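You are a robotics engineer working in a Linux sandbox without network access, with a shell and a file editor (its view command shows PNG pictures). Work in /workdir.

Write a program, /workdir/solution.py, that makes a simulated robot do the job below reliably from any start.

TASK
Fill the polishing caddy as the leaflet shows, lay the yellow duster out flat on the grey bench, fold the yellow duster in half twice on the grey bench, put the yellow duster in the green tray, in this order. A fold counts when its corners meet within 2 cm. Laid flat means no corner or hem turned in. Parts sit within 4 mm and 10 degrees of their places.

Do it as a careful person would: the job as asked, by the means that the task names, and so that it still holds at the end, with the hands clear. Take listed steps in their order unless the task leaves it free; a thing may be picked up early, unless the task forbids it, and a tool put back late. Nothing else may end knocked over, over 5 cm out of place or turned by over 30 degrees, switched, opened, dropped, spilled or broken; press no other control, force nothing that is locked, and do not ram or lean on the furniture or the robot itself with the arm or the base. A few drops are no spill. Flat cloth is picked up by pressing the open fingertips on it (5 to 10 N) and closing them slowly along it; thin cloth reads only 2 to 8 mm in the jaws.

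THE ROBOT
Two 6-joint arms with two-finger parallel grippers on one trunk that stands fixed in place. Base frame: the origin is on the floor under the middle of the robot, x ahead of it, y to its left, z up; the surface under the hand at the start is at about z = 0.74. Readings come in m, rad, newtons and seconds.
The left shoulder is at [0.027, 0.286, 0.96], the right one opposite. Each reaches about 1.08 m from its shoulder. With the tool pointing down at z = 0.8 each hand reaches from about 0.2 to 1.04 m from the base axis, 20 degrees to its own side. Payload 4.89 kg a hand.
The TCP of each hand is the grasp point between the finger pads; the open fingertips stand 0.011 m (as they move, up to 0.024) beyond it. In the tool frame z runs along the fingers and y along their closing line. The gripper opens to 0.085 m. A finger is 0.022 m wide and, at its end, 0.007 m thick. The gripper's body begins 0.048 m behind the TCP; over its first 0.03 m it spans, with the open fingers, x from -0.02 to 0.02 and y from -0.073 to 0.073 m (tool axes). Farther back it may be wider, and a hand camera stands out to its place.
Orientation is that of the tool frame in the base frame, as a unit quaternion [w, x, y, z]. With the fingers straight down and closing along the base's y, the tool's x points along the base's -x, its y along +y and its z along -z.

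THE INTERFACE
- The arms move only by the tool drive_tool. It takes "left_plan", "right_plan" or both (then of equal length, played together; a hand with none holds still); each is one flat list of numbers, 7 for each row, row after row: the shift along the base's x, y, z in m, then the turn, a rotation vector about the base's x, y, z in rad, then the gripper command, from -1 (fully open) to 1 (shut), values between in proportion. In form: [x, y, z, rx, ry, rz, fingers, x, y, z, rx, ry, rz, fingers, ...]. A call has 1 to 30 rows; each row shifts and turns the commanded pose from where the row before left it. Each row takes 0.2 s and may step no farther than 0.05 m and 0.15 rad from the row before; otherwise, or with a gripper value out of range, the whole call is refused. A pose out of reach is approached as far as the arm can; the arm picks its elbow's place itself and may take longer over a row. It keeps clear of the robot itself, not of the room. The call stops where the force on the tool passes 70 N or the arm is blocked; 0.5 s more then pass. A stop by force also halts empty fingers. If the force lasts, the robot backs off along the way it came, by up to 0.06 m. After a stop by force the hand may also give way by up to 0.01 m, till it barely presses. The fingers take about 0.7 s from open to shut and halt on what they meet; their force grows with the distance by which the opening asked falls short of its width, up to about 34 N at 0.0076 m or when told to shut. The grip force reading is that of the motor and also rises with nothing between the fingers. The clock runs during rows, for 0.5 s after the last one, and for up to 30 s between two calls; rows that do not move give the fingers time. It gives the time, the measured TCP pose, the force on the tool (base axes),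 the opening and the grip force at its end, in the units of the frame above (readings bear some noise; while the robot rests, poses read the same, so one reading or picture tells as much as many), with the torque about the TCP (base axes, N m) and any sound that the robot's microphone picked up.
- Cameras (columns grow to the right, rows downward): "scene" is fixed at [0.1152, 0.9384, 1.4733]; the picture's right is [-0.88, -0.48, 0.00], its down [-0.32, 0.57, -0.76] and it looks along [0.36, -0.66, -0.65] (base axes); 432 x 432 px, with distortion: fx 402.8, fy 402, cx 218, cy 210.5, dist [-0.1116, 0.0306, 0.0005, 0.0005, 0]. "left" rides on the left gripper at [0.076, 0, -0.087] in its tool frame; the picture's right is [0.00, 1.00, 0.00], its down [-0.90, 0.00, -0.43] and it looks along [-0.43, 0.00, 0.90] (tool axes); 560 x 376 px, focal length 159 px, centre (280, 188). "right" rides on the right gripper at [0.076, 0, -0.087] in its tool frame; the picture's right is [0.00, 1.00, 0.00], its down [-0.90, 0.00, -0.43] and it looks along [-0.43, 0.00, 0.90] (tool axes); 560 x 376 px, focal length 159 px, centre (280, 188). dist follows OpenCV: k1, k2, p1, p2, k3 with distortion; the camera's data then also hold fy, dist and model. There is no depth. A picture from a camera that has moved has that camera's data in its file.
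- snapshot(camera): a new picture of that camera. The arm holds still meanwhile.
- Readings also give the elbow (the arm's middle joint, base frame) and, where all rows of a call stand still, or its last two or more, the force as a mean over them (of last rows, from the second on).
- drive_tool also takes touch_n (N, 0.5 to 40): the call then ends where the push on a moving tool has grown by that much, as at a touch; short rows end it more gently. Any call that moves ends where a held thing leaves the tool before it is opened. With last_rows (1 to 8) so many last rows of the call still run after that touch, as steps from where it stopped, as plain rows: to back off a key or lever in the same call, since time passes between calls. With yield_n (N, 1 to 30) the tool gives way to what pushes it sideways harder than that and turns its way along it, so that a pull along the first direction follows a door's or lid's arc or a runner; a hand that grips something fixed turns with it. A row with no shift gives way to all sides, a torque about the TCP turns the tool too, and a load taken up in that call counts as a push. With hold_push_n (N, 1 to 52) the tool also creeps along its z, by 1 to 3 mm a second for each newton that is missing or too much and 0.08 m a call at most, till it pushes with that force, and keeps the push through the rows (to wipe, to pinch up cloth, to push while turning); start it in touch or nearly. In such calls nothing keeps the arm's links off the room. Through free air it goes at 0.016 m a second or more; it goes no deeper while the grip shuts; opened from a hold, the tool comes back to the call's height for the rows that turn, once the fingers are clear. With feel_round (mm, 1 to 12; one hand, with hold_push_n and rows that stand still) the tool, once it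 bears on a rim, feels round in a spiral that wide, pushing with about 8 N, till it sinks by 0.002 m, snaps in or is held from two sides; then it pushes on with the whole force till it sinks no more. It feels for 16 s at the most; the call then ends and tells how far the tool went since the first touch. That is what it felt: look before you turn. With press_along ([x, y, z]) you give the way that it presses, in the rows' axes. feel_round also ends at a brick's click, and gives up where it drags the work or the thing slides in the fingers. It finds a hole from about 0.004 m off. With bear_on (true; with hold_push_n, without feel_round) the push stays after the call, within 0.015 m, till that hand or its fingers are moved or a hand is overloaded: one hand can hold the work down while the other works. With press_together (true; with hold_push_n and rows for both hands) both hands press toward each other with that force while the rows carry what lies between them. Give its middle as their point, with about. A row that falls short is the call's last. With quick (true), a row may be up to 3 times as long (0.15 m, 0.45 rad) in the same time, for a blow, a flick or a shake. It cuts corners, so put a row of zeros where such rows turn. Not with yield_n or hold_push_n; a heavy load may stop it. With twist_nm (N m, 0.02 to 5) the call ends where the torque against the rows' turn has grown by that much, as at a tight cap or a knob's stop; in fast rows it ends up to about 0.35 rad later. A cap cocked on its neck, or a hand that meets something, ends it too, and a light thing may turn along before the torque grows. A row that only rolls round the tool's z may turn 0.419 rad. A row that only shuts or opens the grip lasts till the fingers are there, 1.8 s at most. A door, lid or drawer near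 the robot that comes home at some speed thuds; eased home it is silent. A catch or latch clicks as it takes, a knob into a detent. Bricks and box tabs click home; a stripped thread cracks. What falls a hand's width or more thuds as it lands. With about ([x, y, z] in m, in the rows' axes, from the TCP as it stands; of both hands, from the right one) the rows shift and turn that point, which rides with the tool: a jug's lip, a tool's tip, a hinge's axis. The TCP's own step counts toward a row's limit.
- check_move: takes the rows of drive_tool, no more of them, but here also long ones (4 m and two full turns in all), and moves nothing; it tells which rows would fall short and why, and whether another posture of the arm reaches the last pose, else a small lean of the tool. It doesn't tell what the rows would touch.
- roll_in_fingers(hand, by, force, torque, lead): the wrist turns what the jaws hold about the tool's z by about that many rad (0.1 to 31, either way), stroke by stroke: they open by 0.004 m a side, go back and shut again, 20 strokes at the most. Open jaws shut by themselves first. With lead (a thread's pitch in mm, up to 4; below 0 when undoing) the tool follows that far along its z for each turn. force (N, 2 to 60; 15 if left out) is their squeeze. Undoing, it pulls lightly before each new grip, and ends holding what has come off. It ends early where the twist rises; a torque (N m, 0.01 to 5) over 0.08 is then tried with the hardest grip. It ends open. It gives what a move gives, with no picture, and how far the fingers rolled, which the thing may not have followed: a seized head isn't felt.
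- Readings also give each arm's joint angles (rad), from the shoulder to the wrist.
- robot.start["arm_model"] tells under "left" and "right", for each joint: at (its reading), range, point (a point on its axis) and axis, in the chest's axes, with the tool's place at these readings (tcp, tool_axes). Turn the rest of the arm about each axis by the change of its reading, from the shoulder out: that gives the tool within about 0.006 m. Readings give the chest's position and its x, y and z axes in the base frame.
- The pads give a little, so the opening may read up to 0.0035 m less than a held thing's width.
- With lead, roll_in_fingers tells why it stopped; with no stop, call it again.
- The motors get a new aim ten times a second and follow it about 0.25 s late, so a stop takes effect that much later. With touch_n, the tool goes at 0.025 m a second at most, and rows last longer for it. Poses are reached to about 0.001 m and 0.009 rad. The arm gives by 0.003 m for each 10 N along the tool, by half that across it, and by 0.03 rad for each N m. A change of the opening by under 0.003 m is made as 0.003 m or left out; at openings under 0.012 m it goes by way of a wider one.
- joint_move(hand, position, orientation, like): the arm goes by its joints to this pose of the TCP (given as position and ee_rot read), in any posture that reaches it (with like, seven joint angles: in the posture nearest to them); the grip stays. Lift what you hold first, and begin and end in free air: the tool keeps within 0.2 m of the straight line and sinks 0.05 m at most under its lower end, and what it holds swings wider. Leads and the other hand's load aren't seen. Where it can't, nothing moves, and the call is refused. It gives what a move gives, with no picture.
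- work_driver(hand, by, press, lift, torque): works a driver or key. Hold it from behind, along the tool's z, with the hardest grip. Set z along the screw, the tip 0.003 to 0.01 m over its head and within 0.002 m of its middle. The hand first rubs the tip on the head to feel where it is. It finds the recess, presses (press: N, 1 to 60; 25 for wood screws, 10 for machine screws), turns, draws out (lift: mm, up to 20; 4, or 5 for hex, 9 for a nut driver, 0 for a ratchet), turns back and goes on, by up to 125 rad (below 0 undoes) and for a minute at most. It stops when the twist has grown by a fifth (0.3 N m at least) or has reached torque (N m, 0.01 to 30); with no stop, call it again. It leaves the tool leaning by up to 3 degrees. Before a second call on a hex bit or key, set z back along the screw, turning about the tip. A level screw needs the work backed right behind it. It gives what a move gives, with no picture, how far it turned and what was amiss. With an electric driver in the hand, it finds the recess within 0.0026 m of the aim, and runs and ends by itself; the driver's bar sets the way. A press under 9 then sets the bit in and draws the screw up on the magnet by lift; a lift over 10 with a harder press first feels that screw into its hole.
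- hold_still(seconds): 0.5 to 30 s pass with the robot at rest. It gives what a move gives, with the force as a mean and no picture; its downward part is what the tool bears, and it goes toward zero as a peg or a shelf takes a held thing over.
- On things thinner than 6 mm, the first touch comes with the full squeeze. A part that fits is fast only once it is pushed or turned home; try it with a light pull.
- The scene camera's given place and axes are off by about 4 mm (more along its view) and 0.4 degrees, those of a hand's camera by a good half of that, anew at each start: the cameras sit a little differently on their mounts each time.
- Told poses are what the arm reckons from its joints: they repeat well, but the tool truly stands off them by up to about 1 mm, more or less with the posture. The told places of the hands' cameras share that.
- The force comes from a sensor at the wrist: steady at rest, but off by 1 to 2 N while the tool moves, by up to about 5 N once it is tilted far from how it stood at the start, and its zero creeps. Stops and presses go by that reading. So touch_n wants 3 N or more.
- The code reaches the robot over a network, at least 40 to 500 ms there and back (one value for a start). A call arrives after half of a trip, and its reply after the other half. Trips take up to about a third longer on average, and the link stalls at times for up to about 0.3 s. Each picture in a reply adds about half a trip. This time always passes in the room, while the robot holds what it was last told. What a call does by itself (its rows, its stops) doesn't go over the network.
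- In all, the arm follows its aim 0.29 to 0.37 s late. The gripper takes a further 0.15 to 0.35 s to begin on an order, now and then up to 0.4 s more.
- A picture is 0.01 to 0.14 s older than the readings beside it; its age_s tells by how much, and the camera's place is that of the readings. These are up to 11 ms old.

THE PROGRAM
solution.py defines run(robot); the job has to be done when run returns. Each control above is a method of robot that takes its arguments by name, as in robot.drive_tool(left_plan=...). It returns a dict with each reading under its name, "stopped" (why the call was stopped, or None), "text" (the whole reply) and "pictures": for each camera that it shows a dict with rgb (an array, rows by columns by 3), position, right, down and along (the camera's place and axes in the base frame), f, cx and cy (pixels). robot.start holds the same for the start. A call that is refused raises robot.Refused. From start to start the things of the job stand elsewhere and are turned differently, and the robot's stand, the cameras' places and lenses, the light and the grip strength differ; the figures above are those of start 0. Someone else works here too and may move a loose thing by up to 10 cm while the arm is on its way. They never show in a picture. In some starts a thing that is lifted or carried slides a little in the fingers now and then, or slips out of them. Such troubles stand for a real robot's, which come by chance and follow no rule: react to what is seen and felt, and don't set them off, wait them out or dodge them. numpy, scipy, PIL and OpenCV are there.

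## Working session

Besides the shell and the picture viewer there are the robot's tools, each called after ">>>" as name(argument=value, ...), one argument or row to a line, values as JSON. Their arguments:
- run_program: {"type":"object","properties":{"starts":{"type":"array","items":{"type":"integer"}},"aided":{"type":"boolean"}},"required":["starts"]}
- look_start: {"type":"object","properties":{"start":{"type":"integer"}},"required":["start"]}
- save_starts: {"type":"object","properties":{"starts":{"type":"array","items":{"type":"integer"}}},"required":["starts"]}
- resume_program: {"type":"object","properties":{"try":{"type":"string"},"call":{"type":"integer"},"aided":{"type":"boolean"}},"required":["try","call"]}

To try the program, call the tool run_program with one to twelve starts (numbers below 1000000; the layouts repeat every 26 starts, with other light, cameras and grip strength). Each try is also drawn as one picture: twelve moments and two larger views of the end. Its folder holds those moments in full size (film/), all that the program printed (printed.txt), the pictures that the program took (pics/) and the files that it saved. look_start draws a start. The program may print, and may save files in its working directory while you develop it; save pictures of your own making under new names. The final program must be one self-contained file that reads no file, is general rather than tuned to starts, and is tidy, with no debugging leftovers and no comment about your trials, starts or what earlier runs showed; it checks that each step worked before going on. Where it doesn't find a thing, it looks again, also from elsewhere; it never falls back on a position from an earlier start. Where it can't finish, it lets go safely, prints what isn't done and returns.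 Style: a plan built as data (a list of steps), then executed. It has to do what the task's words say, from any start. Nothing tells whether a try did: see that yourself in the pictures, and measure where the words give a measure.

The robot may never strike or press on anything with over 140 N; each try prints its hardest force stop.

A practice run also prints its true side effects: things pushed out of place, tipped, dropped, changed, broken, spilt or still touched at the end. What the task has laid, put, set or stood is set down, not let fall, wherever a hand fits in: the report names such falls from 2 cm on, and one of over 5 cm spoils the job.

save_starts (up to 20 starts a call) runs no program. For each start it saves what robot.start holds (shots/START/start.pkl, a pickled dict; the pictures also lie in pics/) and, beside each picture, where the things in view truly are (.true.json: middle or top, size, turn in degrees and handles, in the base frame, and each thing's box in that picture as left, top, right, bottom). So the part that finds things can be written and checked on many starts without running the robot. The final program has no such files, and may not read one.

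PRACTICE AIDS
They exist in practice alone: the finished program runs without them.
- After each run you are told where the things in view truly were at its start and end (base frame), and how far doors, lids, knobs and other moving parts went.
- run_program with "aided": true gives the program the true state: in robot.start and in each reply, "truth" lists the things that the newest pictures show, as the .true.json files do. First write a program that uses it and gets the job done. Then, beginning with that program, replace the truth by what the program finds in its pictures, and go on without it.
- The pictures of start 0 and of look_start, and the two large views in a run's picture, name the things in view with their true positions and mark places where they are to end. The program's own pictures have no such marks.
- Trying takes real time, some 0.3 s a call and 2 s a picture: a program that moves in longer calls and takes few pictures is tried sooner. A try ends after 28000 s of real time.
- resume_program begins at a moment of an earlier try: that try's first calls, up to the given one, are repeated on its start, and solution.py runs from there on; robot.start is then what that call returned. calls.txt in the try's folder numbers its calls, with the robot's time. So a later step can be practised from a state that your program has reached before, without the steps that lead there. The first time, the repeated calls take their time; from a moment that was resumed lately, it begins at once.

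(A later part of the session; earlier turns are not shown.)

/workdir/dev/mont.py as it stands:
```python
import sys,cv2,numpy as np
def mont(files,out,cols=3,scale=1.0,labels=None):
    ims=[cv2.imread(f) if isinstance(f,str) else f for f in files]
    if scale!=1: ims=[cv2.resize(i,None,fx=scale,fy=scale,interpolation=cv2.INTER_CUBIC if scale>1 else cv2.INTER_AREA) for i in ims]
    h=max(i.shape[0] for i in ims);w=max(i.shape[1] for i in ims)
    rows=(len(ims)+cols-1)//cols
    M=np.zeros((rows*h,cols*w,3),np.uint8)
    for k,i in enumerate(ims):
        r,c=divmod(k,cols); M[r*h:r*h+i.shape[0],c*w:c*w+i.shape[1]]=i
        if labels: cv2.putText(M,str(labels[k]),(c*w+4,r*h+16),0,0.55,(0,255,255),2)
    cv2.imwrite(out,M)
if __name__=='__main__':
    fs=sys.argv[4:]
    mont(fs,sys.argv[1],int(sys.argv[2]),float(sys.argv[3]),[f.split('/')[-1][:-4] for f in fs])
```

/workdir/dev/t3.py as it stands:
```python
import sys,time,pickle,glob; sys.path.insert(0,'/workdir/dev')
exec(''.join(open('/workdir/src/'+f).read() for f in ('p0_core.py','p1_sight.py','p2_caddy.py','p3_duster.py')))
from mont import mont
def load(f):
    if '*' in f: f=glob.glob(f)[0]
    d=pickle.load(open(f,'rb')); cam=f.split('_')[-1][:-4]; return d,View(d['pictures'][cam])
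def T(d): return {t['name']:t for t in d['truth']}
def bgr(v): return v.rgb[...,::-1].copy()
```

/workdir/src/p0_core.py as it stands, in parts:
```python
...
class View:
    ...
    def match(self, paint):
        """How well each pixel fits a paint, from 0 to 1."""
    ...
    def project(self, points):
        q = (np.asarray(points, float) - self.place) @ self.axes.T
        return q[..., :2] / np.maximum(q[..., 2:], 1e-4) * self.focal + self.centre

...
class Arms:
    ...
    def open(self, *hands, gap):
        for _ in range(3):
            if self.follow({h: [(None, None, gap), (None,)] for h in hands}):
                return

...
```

```bash
cd /workdir && python dev/story.py 45 '041_start0' '041_start9' && grep -h '^   =' runs/041*/log.txt
```

```text
041_start0 (015:0.26) (015:0.26) |UNCOVER_HEM (016:0.26) (016:0.26) pinch 0.0016 H=0.405 H=0.357 H=0.365 H=0.357 H=0.391 (022:0.25) (022:0.25) pinch False 0.0016 0.0005 (023:0.27) (023:0.27) pinch 0.0016 0.0031 S=0.303 (024:0.4) (024:0.4) (025:0.4) (025:0.4) !! take_tip the corner lies too near the other hand |LET_GO (026:0.18) (026:0.18) |UNCOVER_HEM (027:0.18) (027:0.18) pinch 0.0029 H=0.289 H=0.275 H=0.261 H=0.277 H=0.279 (033:0.35) (033:0.35) pinch 0.0029 0.0023 S=0.231 (034:0.21) (034:0.21) (035:0.21) (035:0.21) pinch 0.0039 0.0023 S=0.234 (036:0.3) (036:0.3) (037:0.3) (037:0.3) !! take_tip the corner lies too near the other hand |LET_GO (038:0.23) (038:0.23) |UNCOVER_HEM (039:0.23) (039:0.23) pinch 0.0023 H=0.389 H=0.355 H=0.329 H=0.339 H=0.385 (045:0.3) (045:0.3) pinch 0.0023 0.0031 S=0.301 (046:0.35) (046:0.35) (047:0.35) (047:0.35) !! take_tip the corner lies too near the other hand |LET_GO (048:0.23) (048:0.23) |UNCOVER_HEM (049:0.23) (049:0.23) pinch 0.0023 H=0.275 H=0.313 H=0.357 H=0.379 H=0.343 (055:0.28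) (055:0.28) pinch 0.0023 0.0021 S=0.316 (056:0.42) (056:0.42) (057:0.42) (057:0.42) pinch 0.0023 0.0021 S=0.198 (058:0.5) (058:0.5) (059:0.5) (059:0.5) pinch 0.0021 0.0021 S=0.294 (060:0.29) (060:0.29) (061:0.29) (061:0.29) pinch 0.0021 0.0021 H=0.243 H=0.279 H=0.283 H=0.299 H=0.287 (067:0.34) (067:0.34) pinch 0.0021 0.0023 S=0.355 (068:0.42) (068:0.42) (069:0.42) (069:0.42) pinch 0.0023 0.0023 S=0.256 (070:0.45) (070:0.45) (071:0.45) (071:0.45) !! take_tip the corner lies too near the other hand |LET_GO (072:0.25) (072:0.25) |UNCOVER_HEM (073:0.25) (073:0.25) pinch 0.0039 H=0.319 H=0.339 H=0.359 H=0.319 H=0.337 (079:0.21) (079:0.21) pinch 0.0029 0.0023 S=0.340 (080:0.49) (080:0.49) (081:0.49) (081:0.49) pinch 0.0023 0.0023 S=0.236 (082:0.67) (082:0.67) (083:0.67) (083:0.67) |SHAKE_OUT pinch 0.0029 0.0023 S=0.289 (084:0.74) (084:0.74) (085:0.99) (085:0.99) |SHAKE_OUT pinch 0.0023 0.0023 S=0.274 (086:0.76) (086:0.76) (087:1.0) (087:1.0) (088:1.0) (089:1.0) |SHAKE_OUT pinch 0.0023 0.0023 S=0.287 (090:0.76) (090:0.76) (091:1.0) (091:1.0) (092:1.0) |SHAKE_OUT pinch 0.0023 0.0023 S=0.288 (093:0.76) (093:0.76) (094:1.0) (094:1.0) (095:1.0) (096:1.0) |SHAKE_OUT pinch 0.0023 0.0023 S=0.290 (097:0.77) (097:0.77) (098:1.0) (098:1.0) (099:1.0) |SHAKE_OUT pinch 0.0023 0.0023 S=0.286 (100:0.77) (100:0.77) (101:1.0) (101:1.0) (102:1.0) (103:1.0) |SHAKE_OUT pinch 0.0023 0.0023 S=0.290 (104:0.78) (104:0.78) 

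041_start9 |SLIDE_TRAY (017:0.32) (017:0.32) |UNCOVER_HEM (018:0.32) (018:0.32) pinch 0.0026 H=0.369 H=0.385 H=0.359 H=0.343 H=0.353 (024:0.3) (024:0.3) pinch 0.0026 0.0026 S=0.345 (025:0.54) (025:0.54) (026:0.54) (026:0.54) pinch 0.0026 0.0026 S=0.320 (027:0.52) (027:0.52) (028:0.52) (028:0.52) pinch 0.0026 0.0026 S=0.339 (029:0.27) (029:0.27) (030:0.27) (030:0.27) pinch 0.0077 0.0026 H=0.247 H=0.263 H=0.279 H=0.277 H=0.279 (036:0.34) (036:0.34) pinch 0.0035 0.0026 S=0.282 (037:0.37) (037:0.37) (038:0.37) (038:0.37) !! take_tip the corner lies too near the other hand |LET_GO (039:0.21) (039:0.21) |UNCOVER_HEM (040:0.21) (040:0.21) pinch 0.0032 H=0.285 H=0.283 H=0.289 H=0.287 H=0.293 (046:0.29) (046:0.29) pinch 0.0029 0.0019 S=0.341 (047:0.38) (047:0.38) (048:0.38) (048:0.38) pinch 0.0038 0.0016 S=0.291 (049:0.6) (049:0.6) (050:0.6) (050:0.6) pinch False 0.0 0.0016 (051:0.6) (051:0.6) pinch 0.0019 0.0016 S=0.212 (052:0.58) (052:0.58) (053:0.58) (053:0.58) pinch 0.0026 0.0016 H=0.267 H=0.307 H=0.307 H=0.291 H=0.341 (059:0.4) (059:0.4) pinch 0.0026 0.0026 S=0.309 (060:0.39) (060:0.39) (061:0.39) (061:0.39) pinch 0.0026 0.0026 S=0.275 (062:0.22) (062:0.22) (063:0.22) (063:0.22) pinch 0.0045 0.0026 S=0.330 (064:0.22) (064:0.22) (065:0.22) (065:0.22) !! take_tip the corner lies too near the other hand |LET_GO (066:0.19) (066:0.19) |UNCOVER_HEM (067:0.19) (067:0.19) pinch 0.0026 H=0.363 H=0.361 H=0.341 H=0.369 H=0.367 (073:0.28) (073:0.28) pinch 0.0019 0.0026 S=0.369 (074:0.42) (074:0.42) (075:0.42) (075:0.42) pinch 0.0029 0.0026 S=0.223 (076:0.46) (076:0.46) (077:0.46) (077:0.46) pinch 0.0029 0.0026 S=0.351 (078:0.36) (078:0.36) (079:0.36) (079:0.36) pinch 0.0026 0.0026 H=0.347 H=0.383 H=0.373 H=0.349 H=0.319 (085:0.32) (085:0.32) pinch 0.0026 0.0029 S=0.373 (086:0.44) (086:0.44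) (087:0.44) (087:0.44) pinch 0.0026 0.0029 S=0.275 (088:0.65) (088:0.65) (089:0.65) (089:0.65) |SHAKE_OUT pinch 0.0026 0.0026 S=0.290 (090:0.76) (090:0.76) (091:0.99) (091:0.99) |SHAKE_OUT pinch 0.0026 0.0029 S=0.287 (092:0.76) (092:0.76) (093:1.0) (093:1.0) (094:1.0) (095:1.0) (096:1.0) (097:1.0) |FOLD_ONCE (098:1.0) (098:1.0) pinch 0.0026 0.0026 (099:0.51) (099:0.51) |FOLD_AGAIN (100:0.51) (100:0.51) pinch 0.0032 (101:0.24) (101:0.24) !! fold_again the second fold is not even |LET_GO |PUT_IN_TRAY (104:0.24) (104:0.24) (107:0.27) !! check_tray the duster has not stayed folded !! put_in_tray the duster has not stayed folded |LET_GO |SLIDE_TRAY 

   = flat 1.0 0.747 [311, 314, 317, 317, 444, 446] [[-159, -158, 0], [-159, 156, 0], [158, 156, 0], [158, -155, 0]]
   = fold_once 0.51 0.752 [3, 3, 314, 314, 316, 316] [[0, -158, -1], [-2, 157, -1], [1, 157, 0], [1, -156, 1]]
   = fold_again 0.26 0.766 [4, 4, 5, 15, 15, 18] [[2, -4, 0], [-3, -2, -1], [5, 11, -1], [-2, -5, 1]]
   = put_in_tray 0.25 0.772 [4, 4, 4, 6, 6, 7] [[2, -1, 0], [-4, 0, -1], [2, 3, -2], [-1, -1, 2]]
   = return_tray 0.25 0.772 [3, 5, 5, 6, 6, 6] [[1, -2, 0], [-4, 1, -1], [2, 3, -2], [-1, -1, 2]]
   = flat 1.0 0.747 [313, 316, 317, 318, 447, 447] [[-146, 169, 0], [-170, -146, 0], [147, -167, 0], [169, 145, 0]]
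   = fold_once 0.53 0.757 [2, 4, 315, 315, 318, 318] [[-2, 158, -1], [2, -157, -1], [3, -160, 1], [-2, 158, 1]]
   = fold_again 0.27 0.759 [5, 5, 8, 9, 10, 11] [[-4, -2, -1], [1, -3, 0], [5, -2, 2], [-2, 6, -1]]
   = put_in_tray 0.27 0.76 [2, 4, 5, 5, 8, 9] [[-3, -1, 0], [2, 0, 0], [5, 1, 2], [-3, 0, -2]]
   = return_tray 0.27 0.76 [2, 4, 5, 5, 9, 10] [[-3, -2, 0], [1, 1, 0], [5, 2, 2], [-4, -1, -2]]
   = flat 1.0 0.747 [308, 316, 316, 317, 443, 446] [[160, 153, -1], [-157, 159, -1], [-160, -157, -1], [156, -155, 5]]
   = fold_once 0.52 0.75 [4, 7, 314, 316, 316, 318] [[1, 157, -2], [-2, 159, -2], [0, -159, -2], [0, -157, 5]]
   = fold_again 0.27 0.77 [8, 26, 28, 37, 40, 64] [[20, 29, 0], [-19, -22, -2], [1, -3, -2], [-3, -3, 5]]
   = put_in_tray 0.28 0.767 [11, 21, 23, 28, 30, 48] [[16, 16, -2], [-14, -22, -2], [1, 1, -4], [-2, 4, 6]]
   = return_tray 0.28 0.767 [11, 21, 23, 28, 30, 48] [[16, 16, -2], [-14, -22, -2], [1, 1, -4], [-2, 4, 6]]
   = flat 1.0 0.749 [310, 314, 315, 316, 440, 448] [[-158, -160, 1], [158, -152, -1], [157, 158, -1], [-158, 154, -1]]
   = fold_once 0.51 0.75 [5, 5, 310, 314, 315, 319] [[0, -160, -1], [1, -155, 0], [-1, 159, 2], [-2, 155, 0]]
   = fold_again 0.26 0.766 [5, 7, 9, 9, 12, 15] [[3, -4, -2], [-7, -1, 4], [5, 5, -2], [0, 0, -2]]
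   = put_in_tray 0.26 0.772 [2, 3, 4, 6, 8, 8] [[3, -2, 0], [-3, 2, 4], [2, -1, -2], [-1, -1, -1]]
   = return_tray 0.26 0.772 [2, 3, 5, 6, 8, 8] [[3, -2, 0], [-3, 2, 4], [2, -1, -2], [-1, 0, -1]]
   = flat 1.0 0.746 [311, 313, 317, 318, 445, 445] [[-161, -154, 0], [-157, 159, 0], [160, 154, 0], [157, -157, 0]]
   = fold_once 0.51 0.749 [2, 3, 313, 315, 315, 317] [[-3, -158, -1], [1, 159, -1], [3, 157, 0], [-2, -156, 0]]
   = fold_again 0.26 0.765 [8, 8, 9, 10, 13, 16] [[5, -3, 0], [-3, -1, -2], [0, 9, -2], [-3, -6, 4]]
   = put_in_tray 0.26 0.772 [4, 5, 6, 6, 7, 7] [[4, 0, 1], [-3, -1, -1], [-1, 2, -2], [-1, -2, 4]]
   = return_tray 0.25 0.772 [4, 5, 6, 7, 7, 7] [[4, -1, 1], [-3, -1, -1], [-1, 3, -2], [-1, -2, 4]]
   = flat 1.0 0.749 [307, 310, 315, 316, 436, 447] [[-157, 160, -1], [-159, -150, -1], [156, -159, 1], [159, 148, -1]]
   = fold_once 0.51 0.751 [5, 7, 307, 311, 314, 318] [[0, 160, -1], [-1, -154, 0], [0, -158, 2], [1, 153, 0]]
   = fold_again 0.26 0.761 [4, 4, 7, 19, 21, 21] [[-1, -4, -2], [-1, -6, 1], [0, -5, 5], [2, 15, -2]]
   = put_in_tray 0.26 0.761 [3, 5, 7, 9, 10, 10] [[0, -4, -2], [-1, -3, 1], [1, 0, 4], [-1, 6, -3]]
   = return_tray 0.26 0.761 [3, 5, 7, 9, 10, 10] [[0, -4, -2], [-1, -3, 1], [1, 0, 4], [-1, 6, -3]]
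   = flat 1.0 0.749 [311, 313, 313, 318, 438, 449] [[157, -160, 4], [159, 153, -1], [-159, 159, -4], [-156, -152, 2]]
   = fold_once 0.51 0.753 [7, 12, 311, 313, 316, 318] [[-2, -158, 8], [5, 155, 0], [3, 160, -4], [-4, -156, -4]]
   = fold_again 0.24 0.771 [16, 31, 33, 59, 82, 89] [[30, -10, 7], [-52, 22, -5], [5, 7, -5], [18, -20, 2]]
   = put_in_tray 0.27 0.773 [18, 37, 50, 68, 76, 82] [[25, 8, 10], [-47, 27, -3], [6, -36, -3], [15, 0, -3]]
   = return_tray 0.27 0.773 [18, 36, 50, 68, 76, 82] [[25, 11, 9], [-49, 22, -3], [10, -35, -3], [16, 1, -3]]
```

View /workdir/view/a.png

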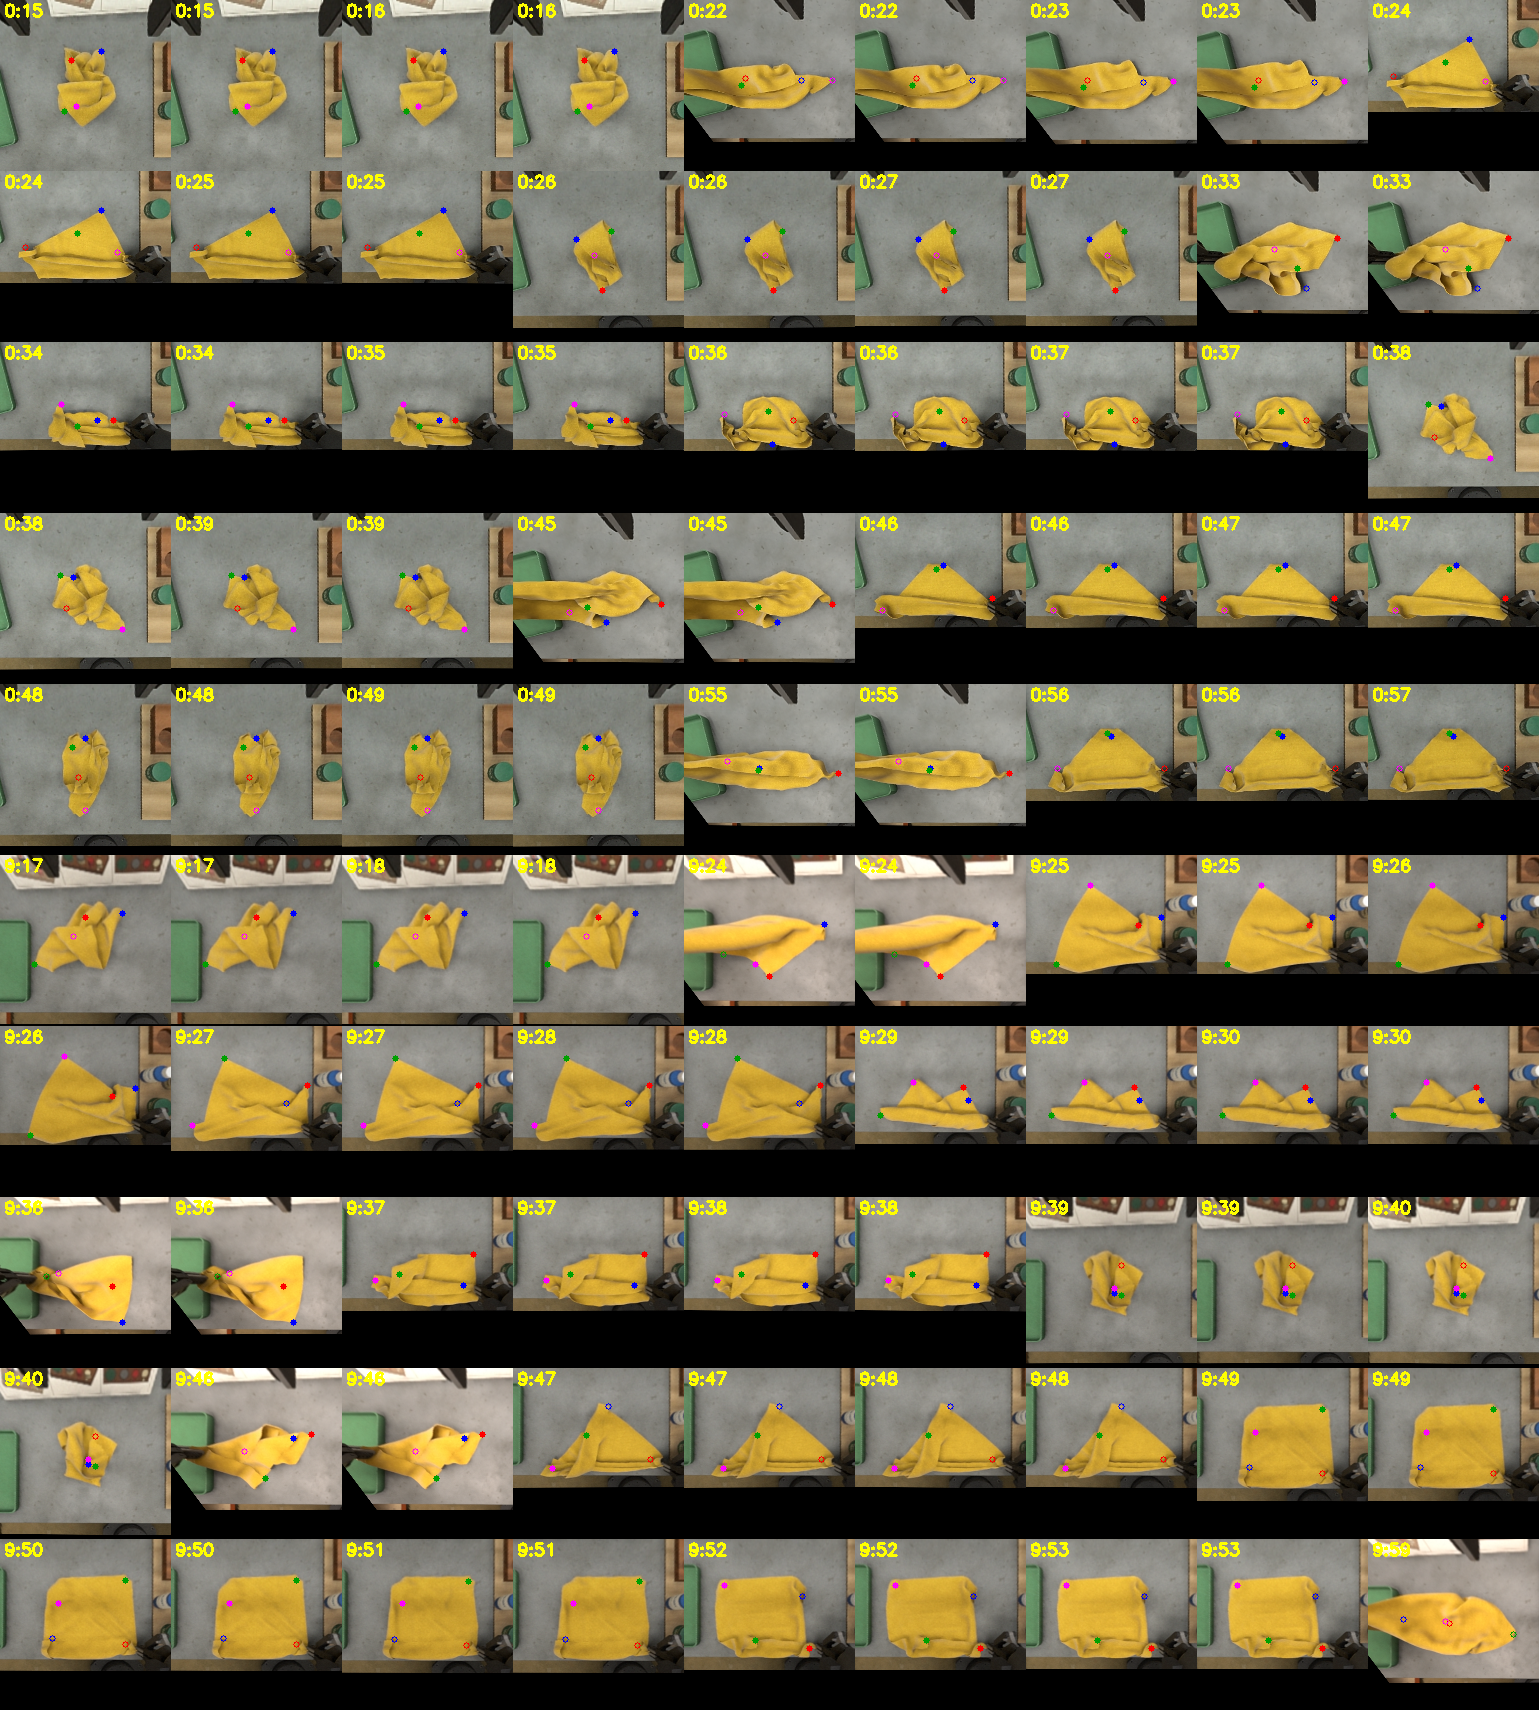

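```bash
cd /workdir && sed -i 's/if l.startswith(.< outline.): /if l.startswith("< outline_in"): /' dev/story.py && cat dev/t3.py dev/v35.py && grep -n "is_flat\|< outline_in" runs/041_start0/log.txt | tail -32 | cut -c1-170; grep -n "< outline_in" runs/041_start11/log.txt | tail -12| cut -c1-170;  grep -n "< outline_in" runs/041_start9/log.txt | tail -12| cut -c1-170; for s in 1 7 10 11 14 16; do python dev/story.py 0 041_start$s; done
```

```text
import sys,time,pickle,glob; sys.path.insert(0,'/workdir/dev')
exec(''.join(open('/workdir/src/'+f).read() for f in ('p0_core.py','p1_sight.py','p2_caddy.py','p3_duster.py')))
from mont import mont
def load(f):
    if '*' in f: f=glob.glob(f)[0]
    d=pickle.load(open(f,'rb')); cam=f.split('_')[-1][:-4]; return d,View(d['pictures'][cam])
def T(d): return {t['name']:t for t in d['truth']}
def bgr(v): return v.rgb[...,::-1].copy()
exec(open('/workdir/dev/t3.py').read())
import sys
run=sys.argv[1]; ims=[];lab=[]
for k in sys.argv[2:]:
    d,v=load(f'runs/{run}/snap{int(k):03d}*'); im=bgr(v)[:260,100:460]; ims.append(im); lab.append(k)
mont(ims,'view/a.png',4,1,lab)
745:   < outline_in box [0.5651, 0.2057] 0.0 [0.3209, 0.319] share 0.982 gaps [20, 4, 7, 4] hem True
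747:   > is_flat
748:   < is_flat False
770:   < outline_in box [0.5036, 0.2118] 0.061 [0.2359, 0.3203] share 0.7 gaps [6, 20, 0, 6] hem True
784:   < outline_in box [0.5669, 0.1944] 0.011 [0.322, 0.3174] share 0.985 gaps [6, 12, 5, 6] hem True
786:   > is_flat
790:   < outline_in box [0.6911, 0.319] 0.0 [0.07, 0.068] share 0.046 gaps [3, 2, 1, 1] hem False
794:   < outline_in box [0.4425, 0.3158] 0.0 [0.064, 0.069] share 0.042 gaps [1, 7, 2, 1] hem False
795:   < is_flat False
817:   < outline_in box [0.5067, 0.1953] 0.033 [0.2325, 0.3172] share 0.7 gaps [16, 11, 3, 4] hem True
831:   < outline_in box [0.5711, 0.2006] -0.027 [0.3212, 0.3194] share 0.989 gaps [13, 5, 6, 4] hem True
833:   > is_flat
837:   < outline_in box [0.7, 0.319] 0.0 [0.068, 0.0662] share 0.041 gaps [16, 1, 1, 3] hem False
838:   < is_flat False
860:   < outline_in box [0.5067, 0.202] 0.026 [0.2307, 0.3225] share 0.703 gaps [6, 11, 0, 7] hem True
874:   < outline_in box [0.5646, 0.1935] 0.006 [0.3233, 0.3167] share 0.985 gaps [5, 15, 4, 6] hem True
876:   > is_flat
880:   < outline_in box [0.6898, 0.3169] 0.0 [0.069, 0.0682] share 0.046 gaps [2, 1, 1, 1] hem False
884:   < outline_in box [0.441, 0.3154] 0.0 [0.063, 0.069] share 0.041 gaps [1, 10, 1, 1] hem False
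885:   < is_flat False
907:   < outline_in box [0.512, 0.1907] 0.0 [0.233, 0.318] share 0.72 gaps [16, 1, 5, 3] hem True
921:   < outline_in box [0.5702, 0.2024] -0.038 [0.3225, 0.319] share 0.988 gaps [14, 6, 7, 4] hem True
923:   > is_flat
927:   < outline_in box [0.7014, 0.3201] 0.0 [0.0679, 0.069] share 0.042 gaps [15, 1, 1, 3] hem False
928:   < is_flat False
950:   < outline_in box [0.5059, 0.2068] 0.042 [0.2344, 0.3204] share 0.703 gaps [8, 14, 0, 7] hem True
964:   < outline_in box [0.5665, 0.1937] 0.002 [0.3225, 0.3174] share 0.986 gaps [5, 14, 4, 6] hem True
966:   > is_flat
970:   < outline_in box [0.6919, 0.3172] 0.0 [0.069, 0.069] share 0.047 gaps [3, 1, 1, 2] hem False
974:   < outline_in box [0.4424, 0.316] 0.0 [0.0642, 0.068] share 0.04 gaps [1, 10, 1, 1] hem False
975:   < is_flat False
997:   < outline_in box [0.5125, 0.1929] 0.0 [0.234, 0.3194] share 0.722 gaps [17, 1, 5, 3] hem True
318:   < outline_in box [0.5636, 0.0974] 0.0 [0.233, 0.3151] share 0.714 gaps [7, 2, 3, 4] hem True
332:   < outline_in box [0.617, 0.0982] 0.004 [0.3193, 0.3165] share 0.975 gaps [8, 5, 5, 4] hem True
338:   < outline_in box [0.742, 0.2201] 0.0 [0.072, 0.066] share 0.046 gaps [4, 1, 1, 2] hem False
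342:   < outline_in box [0.4931, 0.2218] 0.0 [0.068, 0.072] share 0.048 gaps [1, 2, 2, 1] hem False
346:   < outline_in box [0.4931, -0.0247] 0.0 [0.07, 0.068] share 0.046 gaps [1, 1, 3, 2] hem False
350:   < outline_in box [0.7408, -0.0244] 0.0 [0.067, 0.07] share 0.045 gaps [2, 1, 1, 4] hem False
359:   < outline_in box [0.6173, 0.0991] 0.004 [0.3205, 0.317] share 0.977 gaps [8, 6, 5, 4] hem True
377:   < outline_in box [0.5841, 0.0961] 0.016 [0.1629, 0.3191] share 0.491 gaps [7, 4, 3, 8] hem False
385:   < outline_in box [0.5837, 0.0963] 0.014 [0.1613, 0.3189] share 0.491 gaps [7, 4, 3, 6] hem False
402:   < outline_in box [0.5844, 0.1088] -0.071 [0.1742, 0.1755] share 0.257 gaps [30, 15, 13, 27] hem False
422:   < outline_in box [0.5842, 0.1079] -0.063 [0.1751, 0.1777] share 0.258 gaps [31, 16, 15, 28] hem False
444:   < outline_in box [0.6657, 0.4736] 0.12 [0.178, 0.1835] share 0.282 gaps [15, 15, 14, 30] hem False
849:   < outline_in box [0.5055, 0.2322] -0.045 [0.2331, 0.3205] share 0.695 gaps [8, 1, 16, 4] hem True
863:   < outline_in box [0.5657, 0.2485] -0.011 [0.3201, 0.3209] share 0.983 gaps [8, 4, 10, 3] hem True
869:   < outline_in box [0.691, 0.3713] 0.0 [0.067, 0.068] share 0.044 gaps [3, 1, 1, 3] hem False
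873:   < outline_in box [0.4426, 0.3752] 0.0 [0.069, 0.069] share 0.046 gaps [2, 2, 1, 1] hem False
877:   < outline_in box [0.4416, 0.1274] 0.0 [0.065, 0.0648] share 0.039 gaps [1, 1, 6, 1] hem False
881:   < outline_in box [0.6889, 0.1234] 0.0 [0.0698, 0.066] share 0.044 gaps [1, 1, 2, 3] hem False
890:   < outline_in box [0.5654, 0.249] -0.012 [0.3199, 0.3202] share 0.984 gaps [6, 3, 9, 3] hem True
908:   < outline_in box [0.5342, 0.2454] -0.021 [0.1626, 0.322] share 0.5 gaps [7, 4, 4, 4] hem False
916:   < outline_in box [0.5343, 0.2451] -0.024 [0.1617, 0.3226] share 0.498 gaps [6, 4, 4, 5] hem False
933:   < outline_in box [0.5342, 0.2672] 0.124 [0.16, 0.1628] share 0.237 gaps [20, 12, 5, 8] hem False
953:   < outline_in box [0.5342, 0.2664] 0.118 [0.1597, 0.1621] share 0.237 gaps [19, 11, 5, 9] hem False
975:   < outline_in box [0.552, 0.5953] 0.069 [0.164, 0.1949] share 0.276 gaps [20, 11, 30, 24] hem False
041_start1 |SLIDE_TRAY (017:0.26) |UNCOVER_HEM (018:0.26) pinch 0.0039 H=0.299 H=0.321 H=0.339 H=0.363 H=0.351 (024:0.32) pinch 0.0039 0.0023 S=0.340 (025:0.46) (026:0.46) pinch 0.0023 0.0023 S=0.210 (027:0.62) (028:0.62) |SHAKE_OUT pinch 0.0023 0.0023 S=0.291 (029:0.77) (030:1.0) (031:1.0) (032:1.0) (033:1.0) (034:1.0) |FOLD_ONCE (035:1.0) pinch 0.0023 0.0023 (036:0.51) |FOLD_AGAIN (037:0.51) pinch 0.0035 (038:0.26) |PUT_IN_TRAY (041:0.26) (044:0.25) |SLIDE_TRAY 

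041_start7 (015:0.19) |UNCOVER_HEM (016:0.19) pinch 0.0036 H=0.293 H=0.269 H=0.307 H=0.295 H=0.293 (022:0.37) pinch 0.0033 0.0026 S=0.292 (023:0.34) (024:0.34) !! take_tip the corner lies too near the other hand |LET_GO (025:0.27) |UNCOVER_HEM (026:0.27) pinch 0.004 H=0.251 H=0.301 H=0.265 H=0.281 H=0.289 (032:0.26) pinch 0.0036 0.0023 S=0.326 (033:0.32) (034:0.32) pinch 0.0023 0.0023 S=0.219 (035:0.7) (036:0.7) |SHAKE_OUT pinch 0.0023 0.0026 S=0.287 (037:0.77) (038:1.0) (039:1.0) (040:1.0) (041:1.0) (042:1.0) |FOLD_ONCE (043:1.0) pinch 0.0023 0.0023 (044:0.51) |FOLD_AGAIN (045:0.51) pinch 0.0043 (046:0.26) |PUT_IN_TRAY (049:0.26) (052:0.26) 

041_start10 |SLIDE_TRAY (017:0.2) |UNCOVER_HEM (018:0.2) pinch 0.0024 H=0.341 H=0.333 H=0.307 H=0.315 H=0.327 (024:0.33) pinch 0.0024 0.0029 S=0.367 (025:0.44) (026:0.44) pinch 0.0024 0.0029 S=0.264 (027:0.65) (028:0.67) |SHAKE_OUT pinch 0.0032 0.0024 S=0.287 (029:0.69) (030:1.0) |SHAKE_OUT pinch 0.0024 0.0024 S=0.280 (031:0.78) (032:1.0) (033:1.0) (034:1.0) (035:1.0) (036:1.0) |FOLD_ONCE (037:1.0) pinch 0.0024 0.0024 (038:0.53) |FOLD_AGAIN (039:0.53) pinch 0.0043 (040:0.27) |PUT_IN_TRAY (043:0.27) (046:0.27) |SLIDE_TRAY 

041_start11 (015:0.2) |UNCOVER_HEM (016:0.2) pinch 0.002 H=0.377 H=0.367 H=0.375 H=0.363 H=0.373 (022:0.35) pinch 0.002 0.002 S=0.373 (023:0.47) (024:0.47) pinch 0.0024 0.0024 S=0.267 (025:0.46) (026:0.46) pinch 0.0024 0.0024 S=0.360 (027:0.29) (028:0.29) !! take_tip the corner lies too near the other hand |LET_GO (029:0.17) |UNCOVER_HEM (030:0.17) pinch 0.0024 H=0.361 H=0.367 H=0.363 H=0.363 H=0.363 (036:0.3) pinch 0.0024 0.0024 S=0.357 (037:0.45) (038:0.45) pinch 0.0024 0.0024 S=0.242 (039:0.68) (040:0.68) |SHAKE_OUT pinch 0.0024 0.0024 S=0.288 (041:0.78) (042:1.0) (043:1.0) (044:1.0) (045:1.0) (046:1.0) |FOLD_ONCE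 (047:1.0) pinch 0.0024 0.0024 (048:0.52) |FOLD_AGAIN (049:0.52) pinch 0.0033 (050:0.27) !! fold_again the second fold is not even |LET_GO |PUT_IN_TRAY (053:0.27) (056:0.28) !! check_tray the duster has not stayed folded !! put_in_tray the duster has not stayed folded |LET_GO 

041_start14 |SLIDE_TRAY (017:0.2) |UNCOVER_HEM (018:0.2) pinch 0.0023 H=0.367 H=0.343 H=0.335 H=0.295 H=0.363 (024:0.3) pinch 0.0023 0.0019 S=0.373 (025:0.43) (026:0.43) pinch 0.0023 0.0019 S=0.264 (027:0.67) (028:0.68) |SHAKE_OUT pinch 0.0023 0.0023 S=0.293 (029:0.71) (030:1.0) (031:1.0) (032:1.0) (033:1.0) (034:1.0) |FOLD_ONCE (035:1.0) pinch 0.0023 0.0023 (036:0.51) |FOLD_AGAIN (037:0.51) pinch 0.0034 (038:0.26) |PUT_IN_TRAY (041:0.26) (044:0.26) |SLIDE_TRAY 

041_start16 |SLIDE_TRAY (017:0.19) |UNCOVER_HEM (018:0.19) pinch 0.0032 H=0.321 H=0.339 H=0.369 H=0.369 H=0.341 (024:0.44) pinch 0.0032 0.0028 S=0.323 (025:0.41) (026:0.41) pinch 0.0023 0.0028 S=0.241 (027:0.69) (028:0.69) |SHAKE_OUT pinch 0.0023 0.0023 S=0.297 (029:0.77) (030:1.0) (031:1.0) (032:1.0) (033:1.0) (034:1.0) |FOLD_ONCE (035:1.0) pinch 0.0023 0.0023 (036:0.51) |FOLD_AGAIN (037:0.51) pinch 0.0037 (038:0.26) |PUT_IN_TRAY (041:0.26) (044:0.26) |SLIDE_TRAY 
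```

```bash
cd /workdir && cat > dev/v36.py <<'E'
exec(open('/workdir/dev/t3.py').read())
import sys
ims=[];lab=[]
cols=int(sys.argv[1])
for spec in sys.argv[2:]:
    run,ks=spec.split(':')
    for k in ks.split(','):
        d,v=load(f'runs/{run}/snap{int(k):03d}*'); im=bgr(v)
        t=T(d).get('yellow duster') if d.get('truth') else None
        m=(v.match('duster')>0.5); 
        ys,xs=np.nonzero(m)
        im=cv2.resize(im,None,fx=2,fy=2,interpolation=cv2.INTER_CUBIC)
        if t:
            for i,o in enumerate(t['own_corners']):
                p=(v.project(o)*2+0.5).round().astype(int); cv2.circle(im,tuple(p.tolist()),3,[(0,0,255),(255,0,0),(255,0,255),(0,160,0)][i],1)
        ims.append(im[40:440,360:760]); lab.append(run.split('start')[1]+':'+k)
mont(ims,'view/a.png',cols,1,lab)
E
python dev/v36.py 4 041_start0:85,87,89,92,96,97,98,99 041_start9:97,96,99,101 041_start11:43,48,50,56
```

```text
(no output)
```

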